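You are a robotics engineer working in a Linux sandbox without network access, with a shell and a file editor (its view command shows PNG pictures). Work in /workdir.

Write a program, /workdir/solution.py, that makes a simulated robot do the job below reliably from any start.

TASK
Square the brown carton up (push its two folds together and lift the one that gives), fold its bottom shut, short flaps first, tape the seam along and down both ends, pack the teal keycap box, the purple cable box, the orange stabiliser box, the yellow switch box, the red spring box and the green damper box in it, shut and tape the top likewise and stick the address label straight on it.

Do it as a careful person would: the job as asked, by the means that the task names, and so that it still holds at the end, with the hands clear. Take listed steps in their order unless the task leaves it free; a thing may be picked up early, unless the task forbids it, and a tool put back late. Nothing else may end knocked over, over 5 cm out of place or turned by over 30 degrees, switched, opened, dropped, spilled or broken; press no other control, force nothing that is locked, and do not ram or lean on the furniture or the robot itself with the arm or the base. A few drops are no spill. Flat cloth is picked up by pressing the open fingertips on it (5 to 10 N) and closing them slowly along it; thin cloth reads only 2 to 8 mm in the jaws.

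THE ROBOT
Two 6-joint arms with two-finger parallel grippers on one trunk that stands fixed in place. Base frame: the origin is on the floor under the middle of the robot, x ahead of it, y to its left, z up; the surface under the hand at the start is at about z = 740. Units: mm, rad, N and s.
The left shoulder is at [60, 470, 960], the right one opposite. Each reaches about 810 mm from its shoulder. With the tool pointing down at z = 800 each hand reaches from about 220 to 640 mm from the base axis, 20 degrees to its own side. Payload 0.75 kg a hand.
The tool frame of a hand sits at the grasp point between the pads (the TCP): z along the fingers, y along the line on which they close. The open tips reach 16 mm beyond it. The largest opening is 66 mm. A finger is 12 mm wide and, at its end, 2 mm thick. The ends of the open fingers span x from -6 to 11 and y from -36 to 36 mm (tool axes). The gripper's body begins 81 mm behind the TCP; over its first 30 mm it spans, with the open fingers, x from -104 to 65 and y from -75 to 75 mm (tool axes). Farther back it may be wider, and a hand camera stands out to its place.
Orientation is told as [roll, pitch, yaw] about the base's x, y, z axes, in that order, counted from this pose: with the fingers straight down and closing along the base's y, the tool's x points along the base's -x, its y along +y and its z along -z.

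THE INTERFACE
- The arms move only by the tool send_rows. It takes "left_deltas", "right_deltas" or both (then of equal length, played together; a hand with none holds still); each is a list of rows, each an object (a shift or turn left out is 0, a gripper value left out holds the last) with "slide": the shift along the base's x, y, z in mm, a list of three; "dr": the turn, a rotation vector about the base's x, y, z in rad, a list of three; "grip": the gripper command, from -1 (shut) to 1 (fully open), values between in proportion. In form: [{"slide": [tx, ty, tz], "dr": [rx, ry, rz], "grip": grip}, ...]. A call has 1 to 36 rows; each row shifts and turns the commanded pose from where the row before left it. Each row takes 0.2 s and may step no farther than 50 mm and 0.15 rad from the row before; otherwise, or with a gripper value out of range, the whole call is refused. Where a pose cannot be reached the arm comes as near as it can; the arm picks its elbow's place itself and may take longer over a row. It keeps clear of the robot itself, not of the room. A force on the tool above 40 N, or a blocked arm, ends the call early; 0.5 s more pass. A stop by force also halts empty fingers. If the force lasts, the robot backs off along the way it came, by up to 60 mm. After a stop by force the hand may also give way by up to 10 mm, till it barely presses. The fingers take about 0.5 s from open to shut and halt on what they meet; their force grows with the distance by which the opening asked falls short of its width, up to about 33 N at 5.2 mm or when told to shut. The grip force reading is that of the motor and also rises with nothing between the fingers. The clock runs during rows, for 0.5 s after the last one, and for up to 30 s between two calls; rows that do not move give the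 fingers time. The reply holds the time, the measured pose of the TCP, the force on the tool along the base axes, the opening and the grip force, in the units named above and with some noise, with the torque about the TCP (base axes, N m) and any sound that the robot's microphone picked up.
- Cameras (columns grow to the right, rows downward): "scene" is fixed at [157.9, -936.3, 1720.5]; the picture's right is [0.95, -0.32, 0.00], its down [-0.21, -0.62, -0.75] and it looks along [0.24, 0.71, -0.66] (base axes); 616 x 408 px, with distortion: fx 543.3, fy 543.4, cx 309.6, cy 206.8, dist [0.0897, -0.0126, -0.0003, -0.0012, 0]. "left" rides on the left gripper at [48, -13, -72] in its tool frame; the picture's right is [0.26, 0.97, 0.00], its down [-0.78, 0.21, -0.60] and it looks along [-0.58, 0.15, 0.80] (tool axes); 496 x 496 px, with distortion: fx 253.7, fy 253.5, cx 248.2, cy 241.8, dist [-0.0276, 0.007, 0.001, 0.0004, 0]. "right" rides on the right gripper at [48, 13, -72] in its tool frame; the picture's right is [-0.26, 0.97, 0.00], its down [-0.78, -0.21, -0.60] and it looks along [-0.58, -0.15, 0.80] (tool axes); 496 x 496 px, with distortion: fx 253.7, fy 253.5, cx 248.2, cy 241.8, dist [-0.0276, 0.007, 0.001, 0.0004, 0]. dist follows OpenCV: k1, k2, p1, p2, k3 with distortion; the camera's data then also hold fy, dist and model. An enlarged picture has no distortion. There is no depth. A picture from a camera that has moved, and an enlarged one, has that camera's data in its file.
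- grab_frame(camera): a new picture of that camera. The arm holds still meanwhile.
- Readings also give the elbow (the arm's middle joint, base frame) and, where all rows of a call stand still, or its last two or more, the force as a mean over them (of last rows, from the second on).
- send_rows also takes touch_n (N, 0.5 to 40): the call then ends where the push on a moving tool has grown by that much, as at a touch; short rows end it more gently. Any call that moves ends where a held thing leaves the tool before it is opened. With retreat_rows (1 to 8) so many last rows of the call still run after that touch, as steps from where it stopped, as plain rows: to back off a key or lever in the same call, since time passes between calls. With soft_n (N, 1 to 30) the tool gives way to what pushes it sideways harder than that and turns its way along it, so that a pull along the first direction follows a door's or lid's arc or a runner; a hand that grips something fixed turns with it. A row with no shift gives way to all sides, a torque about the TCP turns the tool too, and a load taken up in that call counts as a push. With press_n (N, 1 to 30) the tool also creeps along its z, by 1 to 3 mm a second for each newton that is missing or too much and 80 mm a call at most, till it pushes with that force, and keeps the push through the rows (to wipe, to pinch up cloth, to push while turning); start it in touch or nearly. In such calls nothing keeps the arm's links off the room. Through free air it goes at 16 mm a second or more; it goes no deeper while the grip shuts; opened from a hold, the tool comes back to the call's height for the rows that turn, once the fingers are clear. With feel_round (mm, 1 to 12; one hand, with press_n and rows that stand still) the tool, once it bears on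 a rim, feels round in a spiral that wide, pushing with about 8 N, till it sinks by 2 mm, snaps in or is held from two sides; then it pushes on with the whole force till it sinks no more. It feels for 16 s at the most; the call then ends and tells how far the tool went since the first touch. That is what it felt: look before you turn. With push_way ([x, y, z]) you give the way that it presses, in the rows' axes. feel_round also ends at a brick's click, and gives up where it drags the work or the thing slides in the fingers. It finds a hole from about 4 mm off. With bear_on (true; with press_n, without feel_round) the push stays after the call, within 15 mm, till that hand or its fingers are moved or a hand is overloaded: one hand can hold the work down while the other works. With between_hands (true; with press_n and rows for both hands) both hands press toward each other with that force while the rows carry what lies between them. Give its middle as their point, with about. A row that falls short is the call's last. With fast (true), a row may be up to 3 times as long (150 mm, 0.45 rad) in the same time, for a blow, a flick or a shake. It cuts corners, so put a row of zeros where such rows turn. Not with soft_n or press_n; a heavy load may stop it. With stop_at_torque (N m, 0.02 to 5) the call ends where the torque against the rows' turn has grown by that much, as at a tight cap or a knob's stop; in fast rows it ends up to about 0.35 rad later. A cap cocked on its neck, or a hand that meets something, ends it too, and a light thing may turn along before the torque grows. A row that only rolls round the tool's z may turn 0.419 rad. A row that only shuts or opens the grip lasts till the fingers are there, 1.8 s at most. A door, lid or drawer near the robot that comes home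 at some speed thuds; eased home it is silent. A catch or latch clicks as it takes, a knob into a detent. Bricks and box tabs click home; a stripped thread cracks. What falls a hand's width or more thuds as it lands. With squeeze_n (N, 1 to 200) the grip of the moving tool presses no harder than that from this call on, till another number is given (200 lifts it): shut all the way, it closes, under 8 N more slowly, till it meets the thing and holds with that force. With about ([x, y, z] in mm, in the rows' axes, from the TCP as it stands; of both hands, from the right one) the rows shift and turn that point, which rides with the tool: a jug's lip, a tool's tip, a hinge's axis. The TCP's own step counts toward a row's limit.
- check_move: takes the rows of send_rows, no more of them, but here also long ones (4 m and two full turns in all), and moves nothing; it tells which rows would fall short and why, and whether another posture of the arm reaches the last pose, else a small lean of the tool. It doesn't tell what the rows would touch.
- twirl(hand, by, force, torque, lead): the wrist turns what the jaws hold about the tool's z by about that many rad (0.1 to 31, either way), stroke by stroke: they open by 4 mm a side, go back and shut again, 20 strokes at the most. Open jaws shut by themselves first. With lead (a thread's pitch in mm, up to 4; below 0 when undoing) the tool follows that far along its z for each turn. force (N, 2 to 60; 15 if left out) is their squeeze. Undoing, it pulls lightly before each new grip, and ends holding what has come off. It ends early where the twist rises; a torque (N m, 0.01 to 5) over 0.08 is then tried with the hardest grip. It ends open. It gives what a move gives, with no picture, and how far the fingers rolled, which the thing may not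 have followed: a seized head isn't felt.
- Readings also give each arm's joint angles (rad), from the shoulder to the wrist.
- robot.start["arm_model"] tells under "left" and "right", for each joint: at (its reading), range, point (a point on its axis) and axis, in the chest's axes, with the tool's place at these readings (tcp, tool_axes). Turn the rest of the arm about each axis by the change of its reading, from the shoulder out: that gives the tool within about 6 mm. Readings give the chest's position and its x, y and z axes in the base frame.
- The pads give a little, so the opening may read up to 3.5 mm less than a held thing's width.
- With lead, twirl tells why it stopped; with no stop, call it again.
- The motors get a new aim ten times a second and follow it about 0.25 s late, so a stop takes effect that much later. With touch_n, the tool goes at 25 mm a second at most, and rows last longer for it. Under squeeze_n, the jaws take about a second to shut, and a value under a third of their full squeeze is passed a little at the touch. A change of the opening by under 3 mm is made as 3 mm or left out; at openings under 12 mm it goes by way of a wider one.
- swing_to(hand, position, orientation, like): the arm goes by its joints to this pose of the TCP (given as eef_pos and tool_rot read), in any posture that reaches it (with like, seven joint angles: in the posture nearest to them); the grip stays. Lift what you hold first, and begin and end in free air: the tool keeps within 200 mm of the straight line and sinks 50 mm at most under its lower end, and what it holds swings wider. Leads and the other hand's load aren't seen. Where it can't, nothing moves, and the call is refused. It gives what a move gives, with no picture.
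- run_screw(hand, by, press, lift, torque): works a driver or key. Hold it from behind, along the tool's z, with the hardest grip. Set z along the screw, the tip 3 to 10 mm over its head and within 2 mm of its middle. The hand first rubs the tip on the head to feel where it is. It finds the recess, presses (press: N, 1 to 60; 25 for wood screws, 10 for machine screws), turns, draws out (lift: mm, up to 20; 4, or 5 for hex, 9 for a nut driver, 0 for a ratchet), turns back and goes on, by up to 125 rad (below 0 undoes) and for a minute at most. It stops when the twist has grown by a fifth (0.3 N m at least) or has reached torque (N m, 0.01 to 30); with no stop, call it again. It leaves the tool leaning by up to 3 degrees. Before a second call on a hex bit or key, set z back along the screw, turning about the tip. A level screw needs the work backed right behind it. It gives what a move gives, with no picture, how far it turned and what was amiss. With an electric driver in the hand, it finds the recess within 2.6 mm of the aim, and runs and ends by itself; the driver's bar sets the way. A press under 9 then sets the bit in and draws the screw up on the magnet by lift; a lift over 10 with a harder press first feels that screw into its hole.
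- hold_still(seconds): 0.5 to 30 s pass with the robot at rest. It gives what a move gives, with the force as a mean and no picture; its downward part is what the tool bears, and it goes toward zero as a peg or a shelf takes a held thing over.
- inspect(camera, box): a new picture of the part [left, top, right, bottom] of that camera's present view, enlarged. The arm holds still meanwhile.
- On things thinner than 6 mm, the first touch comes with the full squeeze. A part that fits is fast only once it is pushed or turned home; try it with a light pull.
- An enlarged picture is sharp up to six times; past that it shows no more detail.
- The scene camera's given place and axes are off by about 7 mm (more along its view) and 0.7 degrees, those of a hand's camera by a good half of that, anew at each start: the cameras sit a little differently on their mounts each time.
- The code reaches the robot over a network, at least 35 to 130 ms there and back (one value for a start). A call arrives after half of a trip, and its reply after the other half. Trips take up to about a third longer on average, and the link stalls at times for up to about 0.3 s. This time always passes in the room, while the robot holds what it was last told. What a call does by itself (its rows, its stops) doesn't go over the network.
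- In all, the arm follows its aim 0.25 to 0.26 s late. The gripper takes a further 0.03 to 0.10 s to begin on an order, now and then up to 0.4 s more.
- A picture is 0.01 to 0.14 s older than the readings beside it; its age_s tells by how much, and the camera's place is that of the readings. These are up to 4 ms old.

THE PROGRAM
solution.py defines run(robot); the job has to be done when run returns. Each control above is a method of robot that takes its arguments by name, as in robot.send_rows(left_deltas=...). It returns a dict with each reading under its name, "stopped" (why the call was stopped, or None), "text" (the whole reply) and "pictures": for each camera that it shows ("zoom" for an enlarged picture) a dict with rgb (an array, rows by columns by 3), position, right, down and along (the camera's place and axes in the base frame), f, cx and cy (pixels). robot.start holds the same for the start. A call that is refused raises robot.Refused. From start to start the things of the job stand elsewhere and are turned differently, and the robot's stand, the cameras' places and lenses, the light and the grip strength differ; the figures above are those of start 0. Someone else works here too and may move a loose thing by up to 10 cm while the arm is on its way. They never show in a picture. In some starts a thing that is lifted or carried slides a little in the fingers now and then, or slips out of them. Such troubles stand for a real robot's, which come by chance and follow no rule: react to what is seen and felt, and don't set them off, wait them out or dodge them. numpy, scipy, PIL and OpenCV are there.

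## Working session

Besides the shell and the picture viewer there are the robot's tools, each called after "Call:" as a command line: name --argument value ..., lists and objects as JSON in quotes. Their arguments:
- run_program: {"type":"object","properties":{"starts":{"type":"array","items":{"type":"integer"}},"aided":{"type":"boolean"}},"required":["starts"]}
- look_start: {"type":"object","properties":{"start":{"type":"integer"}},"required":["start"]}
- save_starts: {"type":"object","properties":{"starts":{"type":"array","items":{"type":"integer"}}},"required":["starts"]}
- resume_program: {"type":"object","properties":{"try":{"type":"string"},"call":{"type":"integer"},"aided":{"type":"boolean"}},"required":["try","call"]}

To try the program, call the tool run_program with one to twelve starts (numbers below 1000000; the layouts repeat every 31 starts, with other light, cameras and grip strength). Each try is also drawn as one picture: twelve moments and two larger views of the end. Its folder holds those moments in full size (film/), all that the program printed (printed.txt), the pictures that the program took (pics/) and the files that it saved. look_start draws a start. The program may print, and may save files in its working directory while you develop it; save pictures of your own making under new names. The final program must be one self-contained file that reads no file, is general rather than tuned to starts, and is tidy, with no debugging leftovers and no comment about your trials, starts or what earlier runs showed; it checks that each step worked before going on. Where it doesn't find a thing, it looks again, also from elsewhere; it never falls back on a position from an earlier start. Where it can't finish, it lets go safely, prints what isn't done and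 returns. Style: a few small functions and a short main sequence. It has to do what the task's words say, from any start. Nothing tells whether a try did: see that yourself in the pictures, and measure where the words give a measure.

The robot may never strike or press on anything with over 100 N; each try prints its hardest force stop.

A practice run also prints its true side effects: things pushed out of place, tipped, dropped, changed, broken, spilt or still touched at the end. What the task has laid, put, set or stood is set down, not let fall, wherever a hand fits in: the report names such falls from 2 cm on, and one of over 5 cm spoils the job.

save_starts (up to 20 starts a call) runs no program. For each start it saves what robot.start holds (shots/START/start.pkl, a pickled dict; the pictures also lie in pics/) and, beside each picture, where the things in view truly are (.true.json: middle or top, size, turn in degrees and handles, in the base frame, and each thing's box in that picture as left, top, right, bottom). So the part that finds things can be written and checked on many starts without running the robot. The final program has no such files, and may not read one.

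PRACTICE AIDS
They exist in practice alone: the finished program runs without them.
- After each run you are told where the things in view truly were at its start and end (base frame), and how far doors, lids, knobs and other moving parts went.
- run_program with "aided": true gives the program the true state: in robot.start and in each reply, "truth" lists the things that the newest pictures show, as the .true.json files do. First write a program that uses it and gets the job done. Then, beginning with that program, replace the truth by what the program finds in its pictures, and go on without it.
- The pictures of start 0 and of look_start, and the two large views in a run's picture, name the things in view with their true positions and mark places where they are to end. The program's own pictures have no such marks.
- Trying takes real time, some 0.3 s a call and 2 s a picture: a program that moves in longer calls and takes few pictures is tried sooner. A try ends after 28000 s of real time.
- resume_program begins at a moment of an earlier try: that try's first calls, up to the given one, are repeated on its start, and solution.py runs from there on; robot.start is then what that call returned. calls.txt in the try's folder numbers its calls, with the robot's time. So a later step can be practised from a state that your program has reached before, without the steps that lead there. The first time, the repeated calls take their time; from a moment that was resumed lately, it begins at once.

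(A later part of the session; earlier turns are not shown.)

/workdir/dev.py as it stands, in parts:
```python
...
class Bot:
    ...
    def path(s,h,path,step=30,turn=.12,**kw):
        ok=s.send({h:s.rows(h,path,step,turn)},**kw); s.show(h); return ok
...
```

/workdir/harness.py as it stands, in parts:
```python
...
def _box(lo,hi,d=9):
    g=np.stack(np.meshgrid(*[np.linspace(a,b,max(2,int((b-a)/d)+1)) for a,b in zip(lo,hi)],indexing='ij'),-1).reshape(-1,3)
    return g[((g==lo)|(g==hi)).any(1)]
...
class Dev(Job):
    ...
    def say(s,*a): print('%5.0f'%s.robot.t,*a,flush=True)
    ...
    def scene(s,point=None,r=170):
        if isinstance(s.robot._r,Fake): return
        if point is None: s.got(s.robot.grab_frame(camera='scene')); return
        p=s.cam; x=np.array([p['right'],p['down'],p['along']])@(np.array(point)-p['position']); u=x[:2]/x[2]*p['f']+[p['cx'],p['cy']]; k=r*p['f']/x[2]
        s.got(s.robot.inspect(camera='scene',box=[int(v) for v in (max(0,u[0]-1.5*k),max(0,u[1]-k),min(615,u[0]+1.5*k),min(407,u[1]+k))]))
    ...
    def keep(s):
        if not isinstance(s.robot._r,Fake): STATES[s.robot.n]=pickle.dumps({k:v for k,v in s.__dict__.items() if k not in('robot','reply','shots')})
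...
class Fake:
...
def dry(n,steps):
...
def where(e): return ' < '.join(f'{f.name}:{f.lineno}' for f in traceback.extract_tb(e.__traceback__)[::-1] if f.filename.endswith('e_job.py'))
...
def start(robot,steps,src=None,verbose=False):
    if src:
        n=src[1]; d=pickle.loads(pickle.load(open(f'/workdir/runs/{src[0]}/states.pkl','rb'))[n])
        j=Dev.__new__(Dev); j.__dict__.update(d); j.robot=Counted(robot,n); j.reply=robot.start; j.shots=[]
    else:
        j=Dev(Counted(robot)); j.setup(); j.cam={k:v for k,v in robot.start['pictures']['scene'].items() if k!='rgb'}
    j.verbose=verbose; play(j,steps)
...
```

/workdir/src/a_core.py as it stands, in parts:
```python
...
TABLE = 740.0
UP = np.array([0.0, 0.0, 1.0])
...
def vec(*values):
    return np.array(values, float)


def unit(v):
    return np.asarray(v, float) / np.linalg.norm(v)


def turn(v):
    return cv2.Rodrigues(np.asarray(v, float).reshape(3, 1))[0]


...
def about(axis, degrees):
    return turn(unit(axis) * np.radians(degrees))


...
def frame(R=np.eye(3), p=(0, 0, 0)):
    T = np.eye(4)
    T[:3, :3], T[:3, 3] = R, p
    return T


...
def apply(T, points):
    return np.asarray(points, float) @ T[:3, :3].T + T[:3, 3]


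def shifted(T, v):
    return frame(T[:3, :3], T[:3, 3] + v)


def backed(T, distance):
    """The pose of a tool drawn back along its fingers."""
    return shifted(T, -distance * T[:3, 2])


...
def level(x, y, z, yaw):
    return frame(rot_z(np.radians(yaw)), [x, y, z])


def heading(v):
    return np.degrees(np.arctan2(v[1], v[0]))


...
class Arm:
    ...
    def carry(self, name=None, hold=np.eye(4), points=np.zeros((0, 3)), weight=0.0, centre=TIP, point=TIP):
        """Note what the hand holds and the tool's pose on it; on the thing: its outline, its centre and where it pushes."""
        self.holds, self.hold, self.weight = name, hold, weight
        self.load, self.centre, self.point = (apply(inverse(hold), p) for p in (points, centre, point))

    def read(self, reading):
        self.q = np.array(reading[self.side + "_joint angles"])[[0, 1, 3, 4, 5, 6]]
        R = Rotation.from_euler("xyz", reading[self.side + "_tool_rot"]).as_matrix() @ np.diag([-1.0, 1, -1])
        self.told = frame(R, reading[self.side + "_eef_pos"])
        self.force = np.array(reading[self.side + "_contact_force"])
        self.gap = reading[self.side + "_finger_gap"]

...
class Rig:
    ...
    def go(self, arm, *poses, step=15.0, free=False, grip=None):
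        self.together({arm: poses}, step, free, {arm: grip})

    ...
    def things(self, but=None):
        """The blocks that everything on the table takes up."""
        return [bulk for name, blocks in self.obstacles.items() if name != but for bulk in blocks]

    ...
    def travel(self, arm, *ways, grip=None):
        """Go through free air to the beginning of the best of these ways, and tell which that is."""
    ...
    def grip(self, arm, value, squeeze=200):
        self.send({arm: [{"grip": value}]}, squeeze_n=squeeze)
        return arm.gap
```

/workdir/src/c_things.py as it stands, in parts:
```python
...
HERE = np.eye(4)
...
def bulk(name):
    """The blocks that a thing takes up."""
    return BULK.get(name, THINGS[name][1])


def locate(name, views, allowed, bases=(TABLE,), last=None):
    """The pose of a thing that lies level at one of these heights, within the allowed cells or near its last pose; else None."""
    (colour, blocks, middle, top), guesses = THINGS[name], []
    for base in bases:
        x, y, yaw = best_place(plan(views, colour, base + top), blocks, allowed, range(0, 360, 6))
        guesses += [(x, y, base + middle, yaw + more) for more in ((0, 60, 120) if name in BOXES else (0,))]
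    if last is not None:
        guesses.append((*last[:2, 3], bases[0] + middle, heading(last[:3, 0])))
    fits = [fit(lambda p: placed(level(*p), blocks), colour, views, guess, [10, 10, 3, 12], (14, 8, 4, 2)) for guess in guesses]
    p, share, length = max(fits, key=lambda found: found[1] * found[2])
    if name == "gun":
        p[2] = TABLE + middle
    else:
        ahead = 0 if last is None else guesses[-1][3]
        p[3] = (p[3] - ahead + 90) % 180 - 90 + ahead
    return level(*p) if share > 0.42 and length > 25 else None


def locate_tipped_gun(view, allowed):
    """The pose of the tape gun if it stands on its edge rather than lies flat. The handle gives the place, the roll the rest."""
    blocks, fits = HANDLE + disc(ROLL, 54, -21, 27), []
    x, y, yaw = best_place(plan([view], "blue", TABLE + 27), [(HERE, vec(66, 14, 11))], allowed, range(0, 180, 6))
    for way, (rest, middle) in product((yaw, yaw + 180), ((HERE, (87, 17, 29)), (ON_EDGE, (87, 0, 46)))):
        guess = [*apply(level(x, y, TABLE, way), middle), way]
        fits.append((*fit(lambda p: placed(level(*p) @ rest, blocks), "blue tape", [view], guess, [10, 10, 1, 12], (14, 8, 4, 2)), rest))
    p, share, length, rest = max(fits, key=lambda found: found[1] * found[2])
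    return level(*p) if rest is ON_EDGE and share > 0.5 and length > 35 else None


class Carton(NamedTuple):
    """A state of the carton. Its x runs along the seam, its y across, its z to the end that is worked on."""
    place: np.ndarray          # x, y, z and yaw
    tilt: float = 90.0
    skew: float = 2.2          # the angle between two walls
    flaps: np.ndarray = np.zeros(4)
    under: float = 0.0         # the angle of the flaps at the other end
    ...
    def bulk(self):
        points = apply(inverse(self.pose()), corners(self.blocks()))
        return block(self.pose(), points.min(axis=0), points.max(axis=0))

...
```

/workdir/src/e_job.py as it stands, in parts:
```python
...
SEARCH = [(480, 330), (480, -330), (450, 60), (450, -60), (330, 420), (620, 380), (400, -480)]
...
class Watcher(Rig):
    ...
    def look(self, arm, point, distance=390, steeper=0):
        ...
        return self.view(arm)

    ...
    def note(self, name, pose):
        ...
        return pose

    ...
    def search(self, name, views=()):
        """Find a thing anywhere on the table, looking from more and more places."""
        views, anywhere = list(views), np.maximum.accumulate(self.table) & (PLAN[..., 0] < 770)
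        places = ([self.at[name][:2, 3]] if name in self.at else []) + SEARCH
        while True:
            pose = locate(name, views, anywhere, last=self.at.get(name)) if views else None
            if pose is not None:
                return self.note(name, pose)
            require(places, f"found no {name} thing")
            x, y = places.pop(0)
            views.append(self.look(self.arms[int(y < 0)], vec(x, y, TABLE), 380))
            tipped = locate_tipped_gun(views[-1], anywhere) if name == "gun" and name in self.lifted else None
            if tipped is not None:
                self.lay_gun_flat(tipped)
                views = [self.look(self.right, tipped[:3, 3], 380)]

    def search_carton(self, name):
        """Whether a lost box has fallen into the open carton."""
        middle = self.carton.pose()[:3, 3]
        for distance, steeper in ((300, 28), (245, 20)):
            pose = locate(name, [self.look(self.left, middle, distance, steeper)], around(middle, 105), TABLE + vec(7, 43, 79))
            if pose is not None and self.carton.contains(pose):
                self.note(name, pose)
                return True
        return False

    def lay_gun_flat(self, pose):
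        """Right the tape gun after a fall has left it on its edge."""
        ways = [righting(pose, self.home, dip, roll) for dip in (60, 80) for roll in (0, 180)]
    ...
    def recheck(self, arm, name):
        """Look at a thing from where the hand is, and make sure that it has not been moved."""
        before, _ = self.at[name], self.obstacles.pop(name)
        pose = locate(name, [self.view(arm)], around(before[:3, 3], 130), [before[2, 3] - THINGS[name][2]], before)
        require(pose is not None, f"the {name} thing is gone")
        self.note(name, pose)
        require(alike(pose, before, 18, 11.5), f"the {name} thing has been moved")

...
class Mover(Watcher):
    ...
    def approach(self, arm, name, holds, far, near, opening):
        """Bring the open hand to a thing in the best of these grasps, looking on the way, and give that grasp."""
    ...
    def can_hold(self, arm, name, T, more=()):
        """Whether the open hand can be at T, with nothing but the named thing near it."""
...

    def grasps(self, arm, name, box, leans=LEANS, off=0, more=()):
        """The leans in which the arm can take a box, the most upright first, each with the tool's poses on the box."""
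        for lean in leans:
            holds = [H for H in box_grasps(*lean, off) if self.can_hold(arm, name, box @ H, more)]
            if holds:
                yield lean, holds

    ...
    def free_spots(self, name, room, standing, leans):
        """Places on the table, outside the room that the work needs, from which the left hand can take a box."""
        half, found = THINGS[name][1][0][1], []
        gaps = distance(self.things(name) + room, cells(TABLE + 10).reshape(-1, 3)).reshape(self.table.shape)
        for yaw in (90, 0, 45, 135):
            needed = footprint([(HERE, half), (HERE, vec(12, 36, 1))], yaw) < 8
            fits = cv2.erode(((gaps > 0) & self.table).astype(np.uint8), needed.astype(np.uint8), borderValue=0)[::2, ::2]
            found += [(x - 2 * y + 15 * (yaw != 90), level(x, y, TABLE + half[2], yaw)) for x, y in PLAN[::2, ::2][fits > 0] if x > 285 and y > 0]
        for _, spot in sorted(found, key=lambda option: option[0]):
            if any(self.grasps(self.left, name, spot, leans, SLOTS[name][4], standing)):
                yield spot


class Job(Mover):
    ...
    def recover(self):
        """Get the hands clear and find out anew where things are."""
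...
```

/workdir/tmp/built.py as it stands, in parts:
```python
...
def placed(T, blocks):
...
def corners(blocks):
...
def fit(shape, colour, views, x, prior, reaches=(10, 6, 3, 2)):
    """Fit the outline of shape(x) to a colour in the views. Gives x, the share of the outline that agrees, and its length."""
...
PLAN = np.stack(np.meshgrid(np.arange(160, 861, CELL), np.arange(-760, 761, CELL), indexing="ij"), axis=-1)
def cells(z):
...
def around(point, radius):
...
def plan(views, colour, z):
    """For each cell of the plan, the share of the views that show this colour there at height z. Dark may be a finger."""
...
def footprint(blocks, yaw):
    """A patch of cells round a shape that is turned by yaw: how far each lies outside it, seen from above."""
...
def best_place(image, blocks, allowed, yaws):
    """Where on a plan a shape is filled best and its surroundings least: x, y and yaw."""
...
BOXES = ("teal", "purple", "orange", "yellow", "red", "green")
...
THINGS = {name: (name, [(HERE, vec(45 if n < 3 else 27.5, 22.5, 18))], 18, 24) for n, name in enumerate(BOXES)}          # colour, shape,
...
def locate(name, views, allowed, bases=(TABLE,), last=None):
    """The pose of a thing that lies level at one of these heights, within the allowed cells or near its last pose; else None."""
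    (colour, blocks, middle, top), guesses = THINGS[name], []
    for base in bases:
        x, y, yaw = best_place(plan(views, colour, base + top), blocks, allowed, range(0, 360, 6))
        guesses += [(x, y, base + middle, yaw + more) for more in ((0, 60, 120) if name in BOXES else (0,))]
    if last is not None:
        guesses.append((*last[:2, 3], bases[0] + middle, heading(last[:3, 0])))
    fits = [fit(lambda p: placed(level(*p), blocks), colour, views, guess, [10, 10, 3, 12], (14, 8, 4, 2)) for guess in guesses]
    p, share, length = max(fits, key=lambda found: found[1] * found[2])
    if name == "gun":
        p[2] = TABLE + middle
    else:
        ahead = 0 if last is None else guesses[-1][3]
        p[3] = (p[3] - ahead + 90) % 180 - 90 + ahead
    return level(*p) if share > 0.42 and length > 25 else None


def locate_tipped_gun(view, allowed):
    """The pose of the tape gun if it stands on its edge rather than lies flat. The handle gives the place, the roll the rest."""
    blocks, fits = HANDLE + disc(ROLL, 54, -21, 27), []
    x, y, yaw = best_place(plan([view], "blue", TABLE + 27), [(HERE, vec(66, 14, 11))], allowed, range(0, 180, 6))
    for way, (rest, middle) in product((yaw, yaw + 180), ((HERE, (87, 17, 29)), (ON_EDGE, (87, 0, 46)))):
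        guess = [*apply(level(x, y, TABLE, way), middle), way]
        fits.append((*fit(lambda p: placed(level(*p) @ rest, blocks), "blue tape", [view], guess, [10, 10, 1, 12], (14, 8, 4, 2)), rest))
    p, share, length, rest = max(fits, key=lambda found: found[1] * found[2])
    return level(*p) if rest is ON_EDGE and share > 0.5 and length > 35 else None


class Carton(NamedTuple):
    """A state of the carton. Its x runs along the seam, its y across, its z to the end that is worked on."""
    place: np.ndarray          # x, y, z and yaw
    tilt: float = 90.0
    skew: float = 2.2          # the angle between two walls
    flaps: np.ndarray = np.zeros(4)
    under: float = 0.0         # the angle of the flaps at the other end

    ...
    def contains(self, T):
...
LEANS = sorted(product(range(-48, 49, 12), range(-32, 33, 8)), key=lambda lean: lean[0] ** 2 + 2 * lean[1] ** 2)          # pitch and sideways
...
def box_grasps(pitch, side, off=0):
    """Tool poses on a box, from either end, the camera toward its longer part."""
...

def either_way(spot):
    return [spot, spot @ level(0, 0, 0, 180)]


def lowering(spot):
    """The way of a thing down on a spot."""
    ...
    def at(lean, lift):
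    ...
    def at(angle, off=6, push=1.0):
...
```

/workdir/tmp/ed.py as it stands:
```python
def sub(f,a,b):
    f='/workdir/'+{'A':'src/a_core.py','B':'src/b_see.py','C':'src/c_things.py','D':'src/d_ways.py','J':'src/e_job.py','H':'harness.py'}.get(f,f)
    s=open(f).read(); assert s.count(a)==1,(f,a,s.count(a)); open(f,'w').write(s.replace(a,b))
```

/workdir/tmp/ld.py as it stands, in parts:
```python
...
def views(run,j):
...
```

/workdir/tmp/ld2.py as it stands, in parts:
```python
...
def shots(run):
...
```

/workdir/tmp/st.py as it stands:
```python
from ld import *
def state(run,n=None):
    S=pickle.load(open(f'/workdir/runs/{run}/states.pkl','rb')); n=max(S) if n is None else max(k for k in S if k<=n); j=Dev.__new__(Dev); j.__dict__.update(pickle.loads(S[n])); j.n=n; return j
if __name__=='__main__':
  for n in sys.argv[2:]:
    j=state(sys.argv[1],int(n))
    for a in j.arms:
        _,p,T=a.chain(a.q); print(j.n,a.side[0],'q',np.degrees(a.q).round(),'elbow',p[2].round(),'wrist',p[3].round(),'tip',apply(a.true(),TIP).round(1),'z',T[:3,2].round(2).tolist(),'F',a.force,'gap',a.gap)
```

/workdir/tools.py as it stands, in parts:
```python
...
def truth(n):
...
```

View /workdir/tmp/m.png

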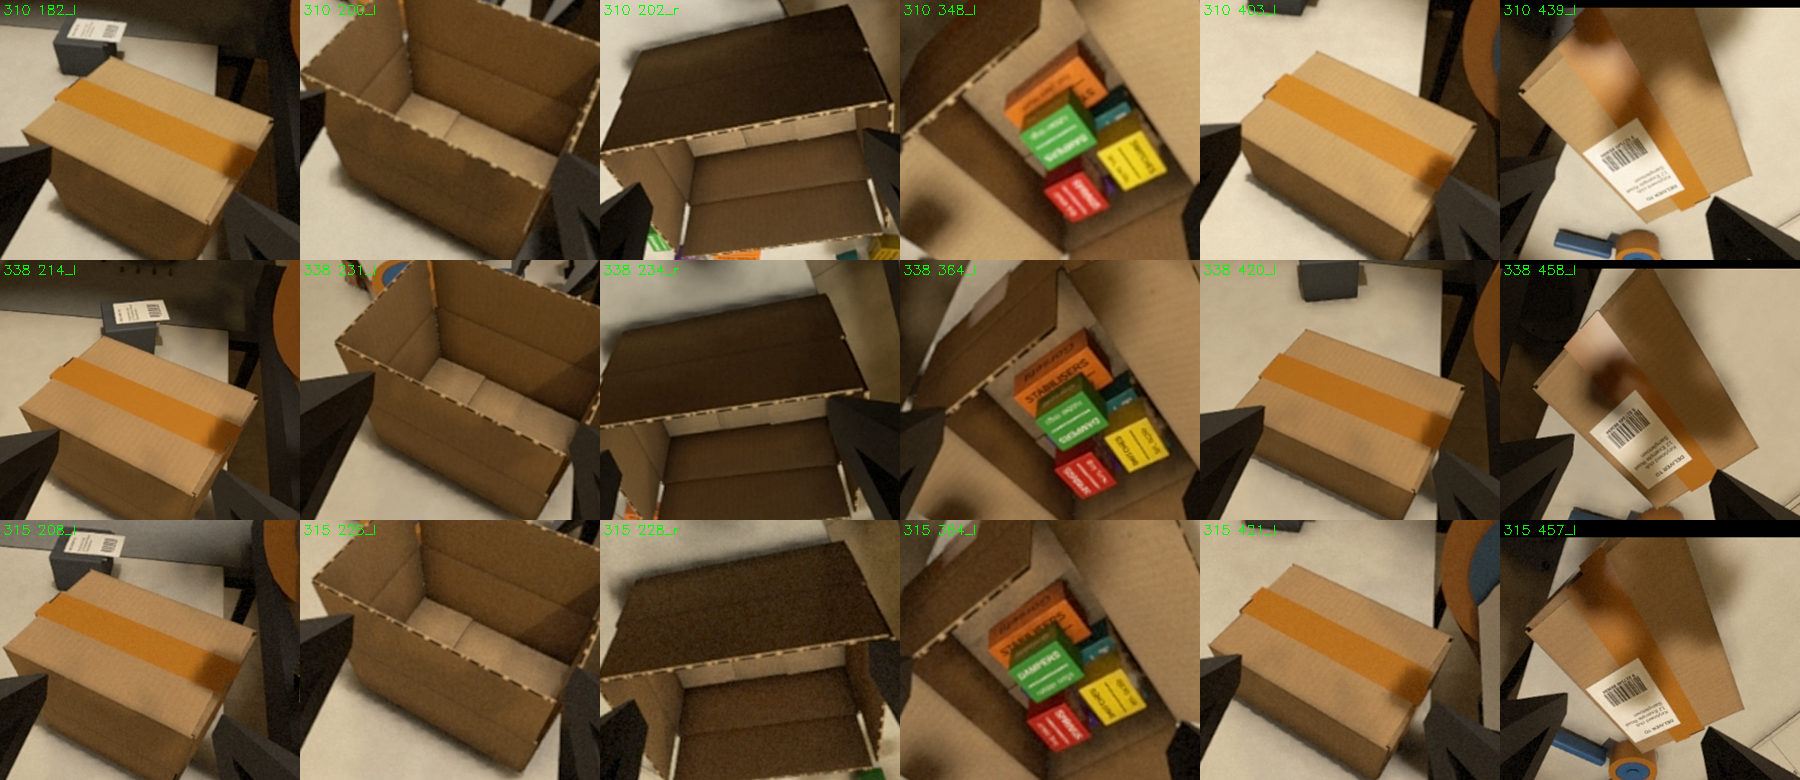

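```bash
cd /workdir && cp -r src old/src_107 && cd tmp && cat > e1.py <<'E'
from ed import sub
sub('C','''    p, share, length = max(fits, key=lambda found: found[1] * found[2])
    if name == "gun":
        p[2] = TABLE + middle
    else:
        ahead = 0 if last is None else guesses[-1][3]
        p[3] = (p[3] - ahead + 90) % 180 - 90 + ahead
    return level(*p) if share > 0.42 and length > 25 else None
''','''    p, share, length = max(fits, key=lambda found: found[1] * found[2])
    if name in BOXES and last is not None and share < 0.7:
        pose, better = locate_tumbled(name, views, guesses[:-1:3], last)
        if better > max(0.6, share + 0.15):
            return pose
    if name == "gun":
        p[2] = TABLE + middle
    else:
        ahead = 0 if last is None else guesses[-1][3]
        p[3] = (p[3] - ahead + 90) % 180 - 90 + ahead
    return level(*p) if share > 0.42 and length > 25 else None


def locate_tumbled(name, views, places, last):
    """The pose of a box that leans or stands on its side or end, and the share of its outline that agrees."""
    def resting(p):
        T = level(*p[:4]) @ frame(about([0, 1, 0], p[4]) @ about([1, 0, 0], p[5]))
        return shifted(T, (np.abs(T[2, :3]) @ half - half[2]) * UP)

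    half, tilts = THINGS[name][1][0][1], ((25, 0), (-25, 0), (0, 30), (0, -30), (90, 0), (0, 90))
    fits = [fit(lambda p: [(resting(p), half)], name, views, [*place[:3], place[3] + yaw, *tilt], [15, 15, 3, 15, 15, 15], (24, 14, 8, 4, 2))
            for place in places for yaw in range(0, 180, 45) for tilt in tilts]
    p, share, length = max(fits, key=lambda found: found[1] * found[2])
    top = UP + 0.3 * unit(vec(60, 470, 0) - [*p[:2], 0])          # of two upright faces, the one toward the left shoulder counts as the top
    T = resting(p) @ frame(about([1, 0, 0], max((0, 90, 180, 270), key=lambda a: resting(p)[:3, :3] @ about([1, 0, 0], a)[:, 2] @ top - a % 180 / 200)))
    return max(T, T @ level(0, 0, 0, 180), key=lambda T: T[:3, 0] @ last[:3, 0]), share * (length > 35)
''')
sub('J','''            x, y = places.pop(0)
            views.append(self.look(self.arms[int(y < 0)], vec(x, y, TABLE), 380))
            tipped = locate_tipped_gun(views[-1], anywhere) if name == "gun" and name in self.lifted else None
''','''            x, y = places.pop(0)
            with suppress(Failed):
                views.append(self.look(self.arms[int(y < 0)], vec(x, y, TABLE), 380))
            tipped = locate_tipped_gun(views[-1], anywhere) if views and name == "gun" and name in self.lifted else None
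''')
sub('J','''        middle = self.carton.pose()[:3, 3]
        for distance, steeper in ((300, 28), (245, 20)):
            pose = locate(name, [self.look(self.left, middle, distance, steeper)], around(middle, 105), TABLE + vec(7, 43, 79))
            if pose is not None and self.carton.contains(pose):
                self.note(name, pose)
                return True
        return False
''','''        middle = self.carton.pose()[:3, 3]
        for distance, steeper in ((300, 28), (300, 12)):
            with suppress(Failed):
                view = self.look(self.left, middle, distance, steeper)
                pose = locate(name, [view], around(middle, 105), TABLE + vec(7, 43, 79), self.carton.pose())
                if pose is not None and self.carton.contains(pose):
                    self.note(name, pose)
                    return True
        return False
''')
sub('J','''        pose = locate(name, [self.view(arm)], around(before[:3, 3], 130), [before[2, 3] - THINGS[name][2]], before)
''','''        base = corners(placed(before, THINGS[name][1]))[:, 2].min() if name in BOXES else TABLE
        pose = locate(name, [self.view(arm)], around(before[:3, 3], 130), [base], before)
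''')
sub('J','''            holds = [H for H in box_grasps(*lean, off) if self.can_hold(arm, name, box @ H, more)]
''','''            holds = [H for H in box_grasps(*lean, off) if (box @ H)[2, 2] < max(-0.7, H[2, 2] + 0.01) and self.can_hold(arm, name, box @ H, more)]
''')
sub('J','''        gaps = distance(self.things(name) + room, cells(TABLE + 10).reshape(-1, 3)).reshape(self.table.shape)
''','''        taken = room + [(T, size + 10) for T, size in self.things(name)]
        gaps = distance(taken, cells(TABLE + 10).reshape(-1, 3)).reshape(self.table.shape)
''')
E
python3 e1.py; grep -n "recheck\|approach(" ../src/e_job.py
```

```text
106:    def recheck(self, arm, name):
158:    def approach(self, arm, name, holds, far, near, opening):
163:            self.recheck(arm, name)
173:        hold = self.approach(arm, name, holds, far, near, opening)
552:        self.approach(right, "label", [PEELING], 60, 42, 0.6)
```

```bash
cd /workdir/tmp && python3 - <<'E'
from ed import sub
s=open('/workdir/src/c_things.py').read()
a=s.index('def locate(name'); b=s.index('def locate_tipped_gun')
new='''def locate(name, views, allowed, bases=(TABLE,), last=None):
    """The pose of a thing that rests at one of these heights, within the allowed cells or near its last pose; else None."""
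    colour, blocks, middle, top = THINGS[name]
    places = [(x, y, base + middle, yaw) for base in bases for x, y, yaw in [best_place(plan(views, colour, base + top), blocks, allowed, range(0, 360, 6))]]
    guesses = [(x, y, z, yaw + more) for x, y, z, yaw in places for more in ((0, 60, 120) if name in BOXES else (0,))]
    if last is not None:
        guesses.append((*last[:2, 3], bases[0] + middle, heading(last[:3, 0])))
    fits = [fit(lambda p: placed(level(*p), blocks), colour, views, guess, [10, 10, 3, 12], (14, 8, 4, 2)) for guess in guesses]
    p, share, length = max(fits, key=lambda found: found[1] * found[2])
    if name == "gun":
        return level(*p[:2], TABLE + middle, p[3]) if share > 0.42 and length > 25 else None
    pose = level(*p) if share > 0.42 and length > 25 else None
    if name in BOXES and share < 0.7:
        tumbled, better = locate_tumbled(name, views, places, last)
        pose = tumbled if better > max(0.6, share + 0.15) else pose
    return None if pose is None else max(either_way(pose), key=lambda T: T[:3, 0] @ (HERE if last is None else last)[:3, 0])


def locate_tumbled(name, views, places, last):
    """The pose of a box that leans or stands on its side or end near one of these places, and the share of its outline that agrees."""
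    def turned(T, p):          # its lowest corner keeps its height
        moved = shifted(T @ frame(turn(p[:3])), p[3:])
        return shifted(moved, (np.abs(moved[2, :3]) - np.abs(T[2, :3])) @ half * UP)

    half, tilts = THINGS[name][1][0][1], np.radians([(0, 25), (0, -25), (30, 0), (-30, 0), (0, 90), (90, 0)])
    guesses = [turned(level(x, y, z, yaw + more), [*tilt, 0, 0, 0, 0]) for x, y, z, yaw in places for more in range(0, 180, 45) for tilt in tilts]
    fits = [(*fit(lambda p: [(turned(T, p), half)], name, views, np.zeros(6), [0.25, 0.25, 0.25, 15, 15, 3], (24, 14, 8, 4, 2)), T)
            for T in guesses + ([] if last is None else [last])]
    p, share, length, T = max(fits, key=lambda found: found[1] * found[2])
    top = UP + 0.3 * unit(vec(60, 470, T[2, 3]) - T[:3, 3])          # of upright faces, the one toward the left shoulder counts as the top
    rolled = [(turned(T, p) @ frame(about([1, 0, 0], roll)), roll % 180 / 200) for roll in range(0, 360, 90)]
    return max(rolled, key=lambda option: option[0][:3, 2] @ top - option[1])[0], share * (length > 35)


'''
s=s[:a]+new+s[b:]
s=s.replace('''def locate(name''','''def either_way(spot):
    return [spot, spot @ level(0, 0, 0, 180)]


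def locate(name''',1)
open('/workdir/src/c_things.py','w').write(s)
sub('D','''def either_way(spot):
    return [spot, spot @ level(0, 0, 0, 180)]


''','')
sub('J','''        base = corners(placed(before, THINGS[name][1]))[:, 2].min() if name in BOXES else TABLE
        pose = locate(name, [self.view(arm)], around(before[:3, 3], 130), [base], before)
''','''        pose = locate(name, [self.view(arm)], around(before[:3, 3], 130), [corners(placed(before, bulk(name)))[:, 2].min()], before)
''')
sub('J','''                view = self.look(self.left, middle, distance, steeper)
                pose = locate(name, [view], around(middle, 105), TABLE + vec(7, 43, 79), self.carton.pose())
''','''                pose = locate(name, [self.look(self.left, middle, distance, steeper)], around(middle, 105), TABLE + vec(7, 43, 79))
''')
E
cat ld.py ld2.py; cd /workdir; (for g in 0,1,2,3,4,5,6,7 8,9,10,11,12,13,14,15 16,17,18,19,20,21,22,23 24,25,26,27,28,29,30; do python3 harness.py $g > tmp/dry_$g.txt 2>&1 & done; wait); cat tmp/dry_0,*.txt tmp/dry_8,*.txt tmp/dry_16,*.txt tmp/dry_24,*.txt | grep -E "^---|ishap|GAVE|CRASH|END" | tr '\n' ' '; nproc
```

```text
import sys; sys.path.insert(0,'/workdir')
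from harness import *
import tools,dv
def job(run,tag):
    d,n=pickle.load(open(f'/workdir/runs/{run}/state_{tag}.pkl','rb')); j=Dev.__new__(Dev); j.__dict__.update(d); return j
def views(run,j):
    out=[]
    for s in pickle.load(open(f'/workdir/runs/{run}/shots.pkl','rb')):
        a=j.left if s['side']=='left' else j.right; a.q=s['q']; v=View({**s['pic'],'rgb':cv2.imdecode(s['pic']['rgb'],1)},a); v.s=s; v.truth={tname(t):t for t in s['truth'] or []}; out.append(v)
    return out
def draw(v,blocks,col=(0,255,0),im=None,gain=1.):
    im=np.clip(255*(v.rgb*gain/255)**.7,0,255).astype(np.uint8) if im is None else im
    w,wh,o=outline(blocks,v)
    if len(w):
        for p in v.project(on_blocks(blocks,w,wh)): cv2.circle(im,(int(round(p[0])),int(round(p[1]))),0,col,1)
    return im
def guntruth(t,G): return dv.gunpose(t,G[:3,:3])@inverse(ROLLER)
from st import *
def shots(run):
    j=state(run); out=[]
    for s in pickle.load(open(f'/workdir/runs/{run}/shots.pkl','rb')):
        a=j.left if s['side']=='left' else j.right; a.q=s['q']; v=View({**s['pic'],'rgb':cv2.imdecode(s['pic']['rgb'],1)},a); v.s=s; v.truth={tname(t):t for t in s['truth'] or []}; out.append(v)
    return j,out
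def show(ims,cols=3,name='m'):
    while len(ims)%cols: ims.append(np.zeros_like(ims[0]))
    cv2.imwrite(f'/workdir/tmp/{name}.png',np.vstack([np.hstack(ims[i:i+cols]) for i in range(0,len(ims),cols)])[...,::-1])
--- start 0   925 END --- start 1   957 END --- start 2   965 END --- start 3   965 END --- start 4   918 END --- start 5   960 END --- start 6   943 END --- start 7   975 END --- start 8   925 END --- start 9   957 END --- start 10   939 END --- start 11   923 END --- start 12   961 END --- start 13   888 END --- start 14   967 END --- start 15   961 END --- start 16   908 END --- start 17   915 END --- start 18 Mishap: there is no room within reach for the orange box Mishap: there is no room within reach for the orange box Mishap: there is no room within reach for the orange box Mishap: there is no room within reach for the orange box Mishap: there is no room within reach for the orange box Mishap: there is no room within reach for the orange box Mishap: there is no room within reach for the orange box   107 GAVE UP make room --- start 19   939 END --- start 20   957 END --- start 21   937 END --- start 22   943 END --- start 23   973 END --- start 24   967 END --- start 25   969 END --- start 26   920 END --- start 27   906 END --- start 28   942 END --- start 29   889 END --- start 30   967 END 2
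```

```bash
cd /workdir/tmp && python3 - <<'E'
from ed import sub
sub('J','''        half, found = THINGS[name][1][0][1], []
        taken = room + [(T, size + 10) for T, size in self.things(name)]
        gaps = distance(taken, cells(TABLE + 10).reshape(-1, 3)).reshape(self.table.shape)
        for yaw in (90, 0, 45, 135):
            needed = footprint([(HERE, half), (HERE, vec(12, 36, 1))], yaw) < 8
            fits = cv2.erode(((gaps > 0) & self.table).astype(np.uint8), needed.astype(np.uint8), borderValue=0)[::2, ::2]
            found += [(x - 2 * y + 15 * (yaw != 90), level(x, y, TABLE + half[2], yaw)) for x, y in PLAN[::2, ::2][fits > 0] if x > 285 and y > 0]
''','''        half, found, points = THINGS[name][1][0][1], [], cells(TABLE + 10).reshape(-1, 3)
        gaps = (distance(self.things(name), points) * (distance(room, points) > 0)).reshape(self.table.shape) * self.table
        for yaw in (90, 0, 45, 135):
            needed = footprint([(HERE, half), (HERE, vec(12, 36, 1))], yaw) < 8
            spare = cv2.erode(gaps, needed.astype(np.uint8), borderValue=0)[::2, ::2]
            found += [(x - 2 * y + 15 * (yaw != 90) - 6 * min(gap, 9), level(x, y, TABLE + half[2], yaw))
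                      for (x, y), gap in zip(PLAN[::2, ::2][spare > 0], spare[spare > 0]) if x > 285 and y > 0]
''')
E
cat > t2.py <<'E'
import sys; sys.path.insert(0,'/workdir')
import harness
from harness import *
old=Dev.put
def put(s,arm,*ways):
    name=arm.holds; old(s,arm,*ways)
    if name in BOXES and not s.carton.contains(s.at[name]):
        pts=apply(s.at[name],harness._box(-THINGS[name][1][0][1],THINGS[name][1][0][1],3))
        o=[b for k,v in s.obstacles.items() if k in BOXES and k!=name for b in v]
        print(name[0]+'%s:%.0f'%(s.at[name][:2,3].round().astype(int),distance(o,pts).min()),end=' ')
Dev.put=put; Dev.say=lambda s,*a:print(*a) if 'GAVE' in str(a) or 'CRASH' in str(a) else 0
Fake.check=lambda *a:0
for n in map(int,sys.argv[1].split(',')):
    print('\n',n,end=' '); dry(n,[*range(17)])
E
(python3 t2.py 0,1,2,3,4,5,6,7,8,9,10,11,12,13,14,15 > a.txt 2>&1 &  python3 t2.py 16,17,18,19,20,21,22,23,24,25,26,27,28,29,30 > b.txt 2>&1; wait); cat a.txt b.txt
```

```text
 0 t[400 472]:15 p[400 472]:15 g[304 488]:380 
 1 t[304 464]:61 y[304 376]:16 g[304 480]:372 
 2 y[304 520]:125 t[376 504]:27 p[376 504]:27 o[376 504]:27 
 3 t[304 464]:62 y[376 480]:27 r[448 480]:25 p[600 464]:18 o[528 344]:27 
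 4 p[320 504]:51 t[320 432]:27 
 5 r[304 536]:36 t[392 528]:20 p[504 528]:22 y[376 536]:27 
 6 y[400 424]:16 p[616 384]:13 r[296 320]:15 g[488 320]:16 
 7 t[304 384]:6 p[432 432]:20 o[304 384]:6 
 8 t[304 544]:17 p[456 584]:9 
 9 y[304 424]:69 o[392 416]:20 r[304 424]:213 
 10 p[304 392]:18 g[512 520]:15 o[408 504]:28 y[400 520]:21 
 11 t[424 520]:21 
 12 y[304 536]:186 t[392 528]:20 o[304 448]:16 r[304 536]:193 
 13 t[304 360]:15 
 14 t[320 416]:124 p[432 416]:22 g[304 352]:14 o[528 400]:17 
 15 p[304 416]:12 r[304 328]:16 o[560 440]:27 
 16 t[480 480]:15 p[480 480]:15 
 17 t[344 528]:11 p[432 512]:20 
 18 t[304 320]:86 p[464 328]:48 o[380  30]:181 o[600 136]:21 o[304 320]:180 y[304 336]:187 
 19 g[304 544]:9 t[304 432]:13 o[440 536]:14 
 20 t[304 576]:83 g[368 584]:14 o[304 536]:14 r[296 584]:17 
 21 t[304 368]:10 o[552 416]:22 
 22 t[304 480]:94 r[368 488]:14 p[304 440]:14 
 23 p[344 368]:19 t[528 368]:15 o[344 368]:19 r[304 376]:88 
 24 o[320 384]:17 r[304 320]:14 t[496 368]:20 p[376 296]:17 o[368 320]:10 
 25 t[480 352]:29 p[552 352]:27 o[304 352]:43 y[304 368]:46 g[304 368]:260 
 26 p[320 480]:25 t[512 384]:13 
 27 t[304 504]:53 r[304 528]:265 
 28 t[320 504]:25 p[320 432]:20 o[320 504]:25 
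 29 p[304 456]:16 
 30 g[304 472]:146 t[376 456]:27 o[448 456]:27 p[376 456]:27 y[376 472]:27 
```

```bash
cd /workdir/tmp && sed -i 's/- 6 \* min(gap, 9)/- 20 * min(gap, 9)/' ../src/e_job.py && (python3 t2.py 3,6,7,8,10,14,15,17 > a.txt 2>&1 &  python3 t2.py 18,19,21,23,24,25,26 > b.txt 2>&1; wait); cat a.txt b.txt
```

```text
 3 t[304 464]:62 y[376 480]:27 r[448 480]:25 p[600 464]:18 o[528 344]:27 
 6 y[400 424]:16 p[616 384]:13 r[304 312]:16 g[488 320]:16 
 7 t[304 352]:20 p[432 432]:20 o[304 352]:20 
 8 t[304 544]:17 p[552 584]:16 
 10 p[304 392]:18 g[520 520]:22 o[408 504]:28 y[400 520]:21 
 14 t[320 416]:124 p[432 416]:22 g[304 352]:14 o[528 400]:17 
 15 p[304 392]:12 r[560 456]:27 o[504 376]:19 
 17 t[376 528]:17 p[600 528]:16 
 18 t[304 320]:86 p[464 328]:48 o[380  30]:181 o[600 136]:21 o[304 320]:180 y[304 336]:187 
 19 g[304 544]:9 t[304 424]:19 o[448 536]:19 
 21 t[304 336]:16 o[552 416]:22 
 23 p[344 368]:19 t[536 368]:23 o[344 368]:19 r[304 376]:88 
 24 o[320 384]:17 r[304 320]:14 t[496 352]:20 p[376 296]:17 o[376 296]:17 
 25 t[480 352]:29 p[552 352]:27 o[304 352]:43 y[304 368]:46 g[304 368]:260 
 26 p[320 480]:25 t[512 376]:17 
```

```bash
cd /workdir/tmp && cat > t3.py <<'E'
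from ld2 import *
import time
old=c_things.locate_tumbled; log=[]
def lt(*a): r=old(*a); log.append(r[1]); return r
c_things.locate_tumbled=lt
for run in sys.argv[1:]:
    j,V=shots(run); print(run,len(V))
    for v in V:
        c=pickle.loads(v.s['carton'])
        if c is None or not c.under or c.flaps.max()>20: continue
        mid=c.pose()[:3,3]; d=mid-v.pose[:3,3]
        if unit(d)@v.pose[:3,2]<.9 or np.linalg.norm(d)<280: continue
        out=[]
        for name in BOXES:
            t=v.truth.get(name); inside=t is not None and c.contains(frame(p=t['centre']))
            log.clear(); t0=time.time(); P=locate(name,[v],around(mid,105),TABLE+vec(7,43,79))
            if P is not None and c.contains(P): out.append('%s%s%s'%(name[0],'+' if inside else ' FALSE',' %d/%d'%(np.linalg.norm(P[:3,3]-t['centre']),np.degrees(np.arccos(P[2,2]))) if inside else np.round(log,2)))
            else: out.append('(%s%s %s)'%(name[0],' missed' if inside else '',np.round(log,2).tolist()))
        print(int(v.s['t']),v.arm.side[0],*out,'%.1fs'%(time.time()-t0),flush=True)
E
(timeout 550 python3 t3.py 106_start21 > a.txt 2>&1 & timeout 550 python3 t3.py 106_start24 > b.txt 2>&1; wait); cat a.txt b.txt
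```

```text
106_start21 86
528 l (t [0.0]) (p [0.0]) (o [0.0]) (y [0.0]) (r [0.0]) (g [0.0]) 1.4s
532 r (t [0.0]) (p [0.0]) (o [0.0]) (y [0.0]) (r [0.0]) (g [0.0]) 1.4s
547 r (t [0.0]) (p [0.0]) (o [0.0]) (y [0.0]) (r [0.0]) (g [0.0]) 1.4s
584 r (t missed [0.0]) (p [0.0]) (o [0.0]) (y [0.0]) (r [0.0]) (g [0.0]) 1.5s
627 r (t missed []) (p missed []) (o [0.0]) (y [0.0]) (r [0.0]) (g [0.0]) 1.4s
656 r (t missed []) (p missed []) o+ 9/0 (y [0.0]) (r [0.0]) (g [0.0]) 1.6s
689 r (t missed [0.0]) (p missed [0.0]) o+ 6/0 (y missed []) (r [0.0]) (g [0.0]) 1.5s
722 r (t missed [0.0]) (p missed [0.0]) o+ 9/0 (y missed []) (r missed []) (g [0.0]) 1.5s
738 l (t missed [0.0]) (p missed [0.0]) (o missed [0.0]) y+ 1/0 (r missed [0.0]) (g missed [0.0]) 1.6s
740 r (t missed [0.0]) (p missed [0.0]) (o missed [0.0]) (y missed []) (r missed []) (g missed []) 0.6s
106_start24 95
571 l (t [0.0]) (p [0.0]) (o [0.0]) (y [0.0]) (r [0.0]) (g [0.0]) 1.4s
575 r (t [0.0]) (p [0.0]) (o [0.0]) (y [0.0]) (r [0.0]) (g [0.0]) 1.4s
590 r (t [0.0]) (p [0.0]) (o [0.0]) (y [0.0]) (r [0.0]) (g [0.0]) 1.4s
644 r (t missed []) (p [0.0]) (o [0.0]) (y [0.0]) (r [0.0]) (g [0.0]) 1.5s
676 r (t missed [0.0]) (p missed [0.0]) (o [0.0]) (y [0.0]) (r [0.0]) (g [0.0]) 1.5s
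703 r (t missed [0.0]) (p missed [0.0]) o+ 15/0 (y [0.0]) (r [0.0]) (g [0.0]) 1.6s
732 r (t missed [0.0]) (p missed [0.0]) o+ 16/0 (y missed []) (r [0.0]) (g [0.0]) 1.6s
762 r (t missed [0.0]) (p missed [0.0]) o+ 16/0 (y missed []) r+ 7/0 (g [0.0]) 1.5s
778 l (t missed [0.0]) (p missed [0.0]) (o missed [0.0]) (y missed []) (r missed []) (g missed [0.0]) 1.6s
779 r (t missed [0.0]) (p missed [0.0]) (o missed [0.0]) (y missed [0.0]) r+ 6/0 (g missed []) 0.6s
```

```bash
cd /workdir/tmp && python3 - <<'E'
from ed import sub
sub('C','''    if name == "gun":
        return level(*p[:2], TABLE + middle, p[3]) if share > 0.42 and length > 25 else None
    pose = level(*p) if share > 0.42 and length > 25 else None
''','''    share *= length > 25
    if name == "gun":
        return level(*p[:2], TABLE + middle, p[3]) if share > 0.42 else None
    pose = level(*p) if share > 0.42 else None
''')
E
grep -n "==" ../runs/106_start21/printed.txt | sed -n 9,14p; python3 - <<'E'
from st import *
j=state('106_start21',195)
print(j.n,{k:(v[:3,3].round().tolist(),round(heading(v[:3,0]))) for k,v in j.at.items()},j.carton)
E
cat > /workdir/drops.py <<'E'
"""development only: deliberate drops"""
from harness import *
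def drop(name,where,pitch=0,ends=False,opening=1):
    """where(j): pose of the box at which the fingers open"""
    def f(j):
        a=j.left
        if not any(j.grasps(a,name,j.at[name],[(pitch,0)])): j.carry(a,name,(s for s in j.free_spots(name,j.obstacles['carton'],j.obstacles['carton'],[(pitch,0)])))
        H=box_grasps(pitch,0)
        if ends: H=[level(0,0,0,90)@h for h in H]
        H=[h for h in H if j.can_hold(a,name,j.at[name]@h)]
        hold=j.approach(a,name,H,60,36,1); del j.obstacles[name]; j.grip(a,-1,20); j.lifted[name]=H0=level(0,0,0,90*ends)@box_grasps(pitch,0)[0]; j.hold(a,name,H0)
        j.go(a,shifted(j.at[name]@hold,90*UP),free=True)
        P=where(j); ways=[[shifted(T,70*UP)@H0,T@H0] for T in P]; w=ways[j.travel(a,*ways)]; j.go(a,w[1],step=8)
        with suppress(Failed): j.grip(a,opening)
        a.carry(); j.go(a,backed(w[1],50),shifted(backed(w[1],50),60*UP),free=True)
        j.scene(P[0][:3,3],150); j.say('dropped',name,j.fresh.get(name,{}).get('centre'),'call',j.robot.n); j.keep()
    return f
def found(name):
    def f(j):
        j.recover(); T=j.at[name]; j.say('found',name,T[:3,3].round(),'x',T[:3,0].round(2).tolist(),'z',T[:3,2].round(2).tolist(),'true',j.truth[name]['centre'])
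    return f
def spot(j,name): return next(s for s in j.free_spots(name,j.obstacles['carton'],j.obstacles['carton'],LEANS[:1]) if s[0,3]>400 and s[1,3]<400)[:3,3]
def on_end(name,pitch):
    return drop(name,lambda j:[level(*spot(j,name)[:2],TABLE+THINGS[name][1][0][1][0]+2,yaw)@frame(about([0,1,0],np.sign(pitch)*90)) for yaw in (0,180,30,210)],pitch)
def leaning(name,other):
    return drop(name,lambda j:[j.at[other]@level(0,s*(THINGS[name][1][0][1][0]+12),39,y) for s in (1,-1) for y in (90,-90)])
def inside(name,x,y,z,yaw):
    return drop(name,lambda j:[j.carton.pose()@level(x,y,z,yaw+k) for k in (0,180)])
def peek(j): j.peek('end')
E
cat > /workdir/solution.py <<'E'
import sys; sys.path.insert(0,'/workdir')
from drops import *
def run(robot):
    start(robot,[on_end('teal',45),found('teal'),11,leaning('purple','orange'),found('purple'),12,peek,inside('orange',20,10,150,40),found('orange'),13,peek,on_end('yellow',45),found('yellow'),14,peek],src=('106_start21',CALL))
E
python3 - <<'E'
import sys; sys.path.insert(0,'/workdir')
from harness import *
for p in (45,-45):
    H=box_grasps(p,0)[0]; print(p,(frame(about([0,1,0],np.sign(p)*90))@H)[:3,2].round(2).tolist())
E
```

```text
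21:  425 == 8 put the tape gun back done at call 163
25:  497 == 9 turn the carton over done at call 181
27:  533 == 10 open it wide done at call 191
29:  562 == 11 pack the teal box done at call 207
31:  608 == 12 pack the purple box done at call 225
33:  641 == 13 pack the orange box done at call 242
194 {'teal': ([286.0, 383.0, 758.0], 90), 'purple': ([581.0, 248.0, 758.0], 82), 'orange': ([528.0, 440.0, 758.0], 180), 'yellow': ([360.0, 421.0, 758.0], 4), 'red': ([506.0, 345.0, 757.0], -77), 'green': ([440.0, 422.0, 758.0], -8), 'gun': ([458.0, -300.0, 769.0], 4), 'label': ([604.0, -465.0, 817.0], -5)} Carton(place=array([362.93,  28.2 , 792.13, -19.84]), tilt=0, skew=np.float64(91.94469330945051), flaps=array([-56.79,   0.11, -56.64,  -0.77]), under=90)
45 [-0.71, 0.0, -0.71]
-45 [0.71, 0.0, -0.71]
```

```bash
cd /workdir && sed -i 's/CALL/191/' solution.py
```

```text
(no output)
```

Call:
resume_program --try "106_start21" --call 191 --aided true

```text
start 21: the program ran to its end; ended at 724 s after 92 calls; force stops 0; side effects: none; picture: runs/108_start21/film.png
truly, at the start (base frame, mm): brown carton middle [431.0, 34.0, 742.0], turned -114.0 degrees; teal keycap box middle [334.0, 281.0, 758.0], turned -134.0 degrees; brown carton inside top [392.0, 51.0, 823.0], turned -114.0 degrees; purple cable box middle [583.0, 243.0, 758.0], turned 82.0 degrees; orange stabiliser box middle [474.0, 230.0, 758.0], turned -111.0 degrees; yellow switch box middle [364.0, 417.0, 758.0], turned -176.0 degrees; red spring box middle [509.0, 340.0, 758.0], turned -77.0 degrees; green damper box middle [444.0, 418.0, 758.0], turned -8.0 degrees; address label middle [602.0, -470.0, 815.0], turned -95.0 degrees; brown carton back bottom flap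 middle [285.0, -77.0, 751.0], turned to 0.0 degrees (shut 90.0, open 0.0); brown carton right bottom flap middle [275.0, -111.0, 745.0], turned to -0.0 degrees (shut 90.0, open 0.0); brown carton back wall middle [367.0, -112.0, 751.0], turned to 178.0 degrees (shut 90.0, open 0.0); brown carton front bottom flap middle [350.0, 70.0, 742.0], turned to 0.0 degrees (shut 90.0, open 0.0); brown carton right wall middle [353.0, -145.0, 745.0], turned to 2.0 degrees (shut 90.0, open 0.0); brown carton left bottom flap middle [367.0, 100.0, 748.0], turned to 0.0 degrees (shut 90.0, open 0.0); brown carton left wall middle [445.0, 66.0, 748.0], turned to 2.0 degrees (shut 90.0, open 0.0)
truly, at the end (base frame, mm): brown carton middle [352.0, -89.0, 790.0], turned 166.0 degrees; teal keycap box middle [437.0, 6.0, 765.0], turned -13.0 degrees; brown carton inside top [371.0, -9.0, 748.0], turned 166.0 degrees; purple cable box middle [529.0, 381.0, 794.0], turned 90.0 degrees; orange stabiliser box middle [531.0, 435.0, 758.0], turned 0.0 degrees; yellow switch box middle [364.0, 417.0, 758.0], turned -176.0 degrees; red spring box middle [509.0, 340.0, 758.0], turned -77.0 degrees; green damper box middle [444.0, 418.0, 758.0], turned -8.0 degrees; address label middle [602.0, -470.0, 815.0], turned -95.0 degrees; palm cover middle [541.0, 565.0, 752.0], turned -95.0 degrees; click button middle [611.0, 543.0, 758.0], turned -90.0 degrees; click button middle [611.0, 587.0, 758.0], turned -90.0 degrees; button holder middle [611.0, 565.0, 747.0], turned -90.0 degrees; brown carton back top flap middle [392.0, 105.0, 861.0], turned to -56.4 degrees (shut 90.0, open 0.0); trackball ball middle [681.0, 565.0, 766.0], turned -90.0 degrees; ball stand middle [681.0, 565.0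, 744.0], turned -90.0 degrees
truly, parts that move: brown carton back bottom flap turns from 90 (shut) to 0 (open) degrees: 0 at the start, -1.9 to 90.3 on the way, 90 at the end; brown carton right bottom flap turns from 90 (shut) to 0 (open) degrees: -0 at the start, -0 to 148.4 on the way, 89.9 at the end; brown carton back wall turns from 90 (shut) to 0 (open) degrees: 178 at the start, 45 to 178 on the way, 92.4 at the end; brown carton front bottom flap turns from 90 (shut) to 0 (open) degrees: 0 at the start, 0 to 90.3 on the way, 90.1 at the end; brown carton right wall turns from 90 (shut) to 0 (open) degrees: 2 at the start, 2 to 135 on the way, 87.6 at the end; brown carton left bottom flap turns from 90 (shut) to 0 (open) degrees: 0 at the start, 0 to 149 on the way, 89.9 at the end; brown carton left wall turns from 90 (shut) to 0 (open) degrees: 2 at the start, 2 to 97.1 on the way, 87.6 at the end; brown carton right top flap turns from 90 (shut) to 0 (open) degrees: -0 at the start, -0 to -0 on the way, -0 at the end
  559 dropped teal [413.0, 350.0, 785.0] call 204
  564   carton [367. -11. 794. -16.] skew 93 [-55.   1. -58.   2.] [0.62] | err [-0.65  5.27  4.35] [ 0.09 -0.03 -0.48] skew 87 bt-55 fb90 ft-55
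  585   note teal [411. 354. 785.] err [ 1.17  0.59 -0.47] -28.6
  585 found teal [411. 354. 785.] x [0.02, 0.0, -1.0] z [-0.87, -0.49, -0.02] true [413.0, 350.0, 785.0]
  592   note teal [411. 354. 785.] err [ 1.44  0.46 -0.13] -20.1
  595   note teal [411. 354. 785.] err [1.34 0.41 0.17] 37.2
  634   carton [367. -11. 792. -15.] skew 93 [-57.   0. -56.   0.] [0.88] | err [-0.08  4.85  2.15] [-0.1   0.03  0.15] skew 88 bb90 bt-55 ft-55
  648 == 11 pack the teal box done at call 246
  672 dropped purple [529.0, 381.0, 794.0] call 259
  677   carton [371.  -5. 791. -13.] skew 92 [-56.  -0. -56.  -0.] [0.77] | err [-0.39  4.82  1.52] [ 0.02 -0.08  0.42] skew 87 bt-56 ft-55 rb89
  724 CRASH Failed('found no purple thing') require:15 < search:76 < recover:281 < f:20 < play:184
```

```bash
cd /workdir/tmp && python3 - <<'E'
from ed import sub
sub('J','''        places = ([self.at[name][:2, 3]] if name in self.at else []) + SEARCH
''','''        places = ([self.at[name][:2, 3]] if name in self.at else []) + SEARCH
        bases = (TABLE, TABLE + 36) if name in BOXES and name in self.lifted else (TABLE,)          # a box may fall on another
''')
sub('J','''locate(name, views, anywhere, last=self.at.get(name))''','''locate(name, views, anywhere, bases, self.at.get(name))''')
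E
cat > /workdir/solution.py <<'E'
import sys; sys.path.insert(0,'/workdir')
from drops import *
def home(j):
    j.say('carton',j.carton.place.round())
def run(robot):
    start(robot,[found('purple'),12,peek,inside('orange',20,10,150,40),found('orange'),13,peek,leaning('yellow','green'),found('yellow'),14,peek],src=('108_start21',259))
E
sed -i 's/THINGS\[name\]\[1\]\[0\]\[1\]\[0\]+12),39,y/THINGS[name][1][0][1][0]+12),39,y/' ../drops.py
```

```text
(no output)
```

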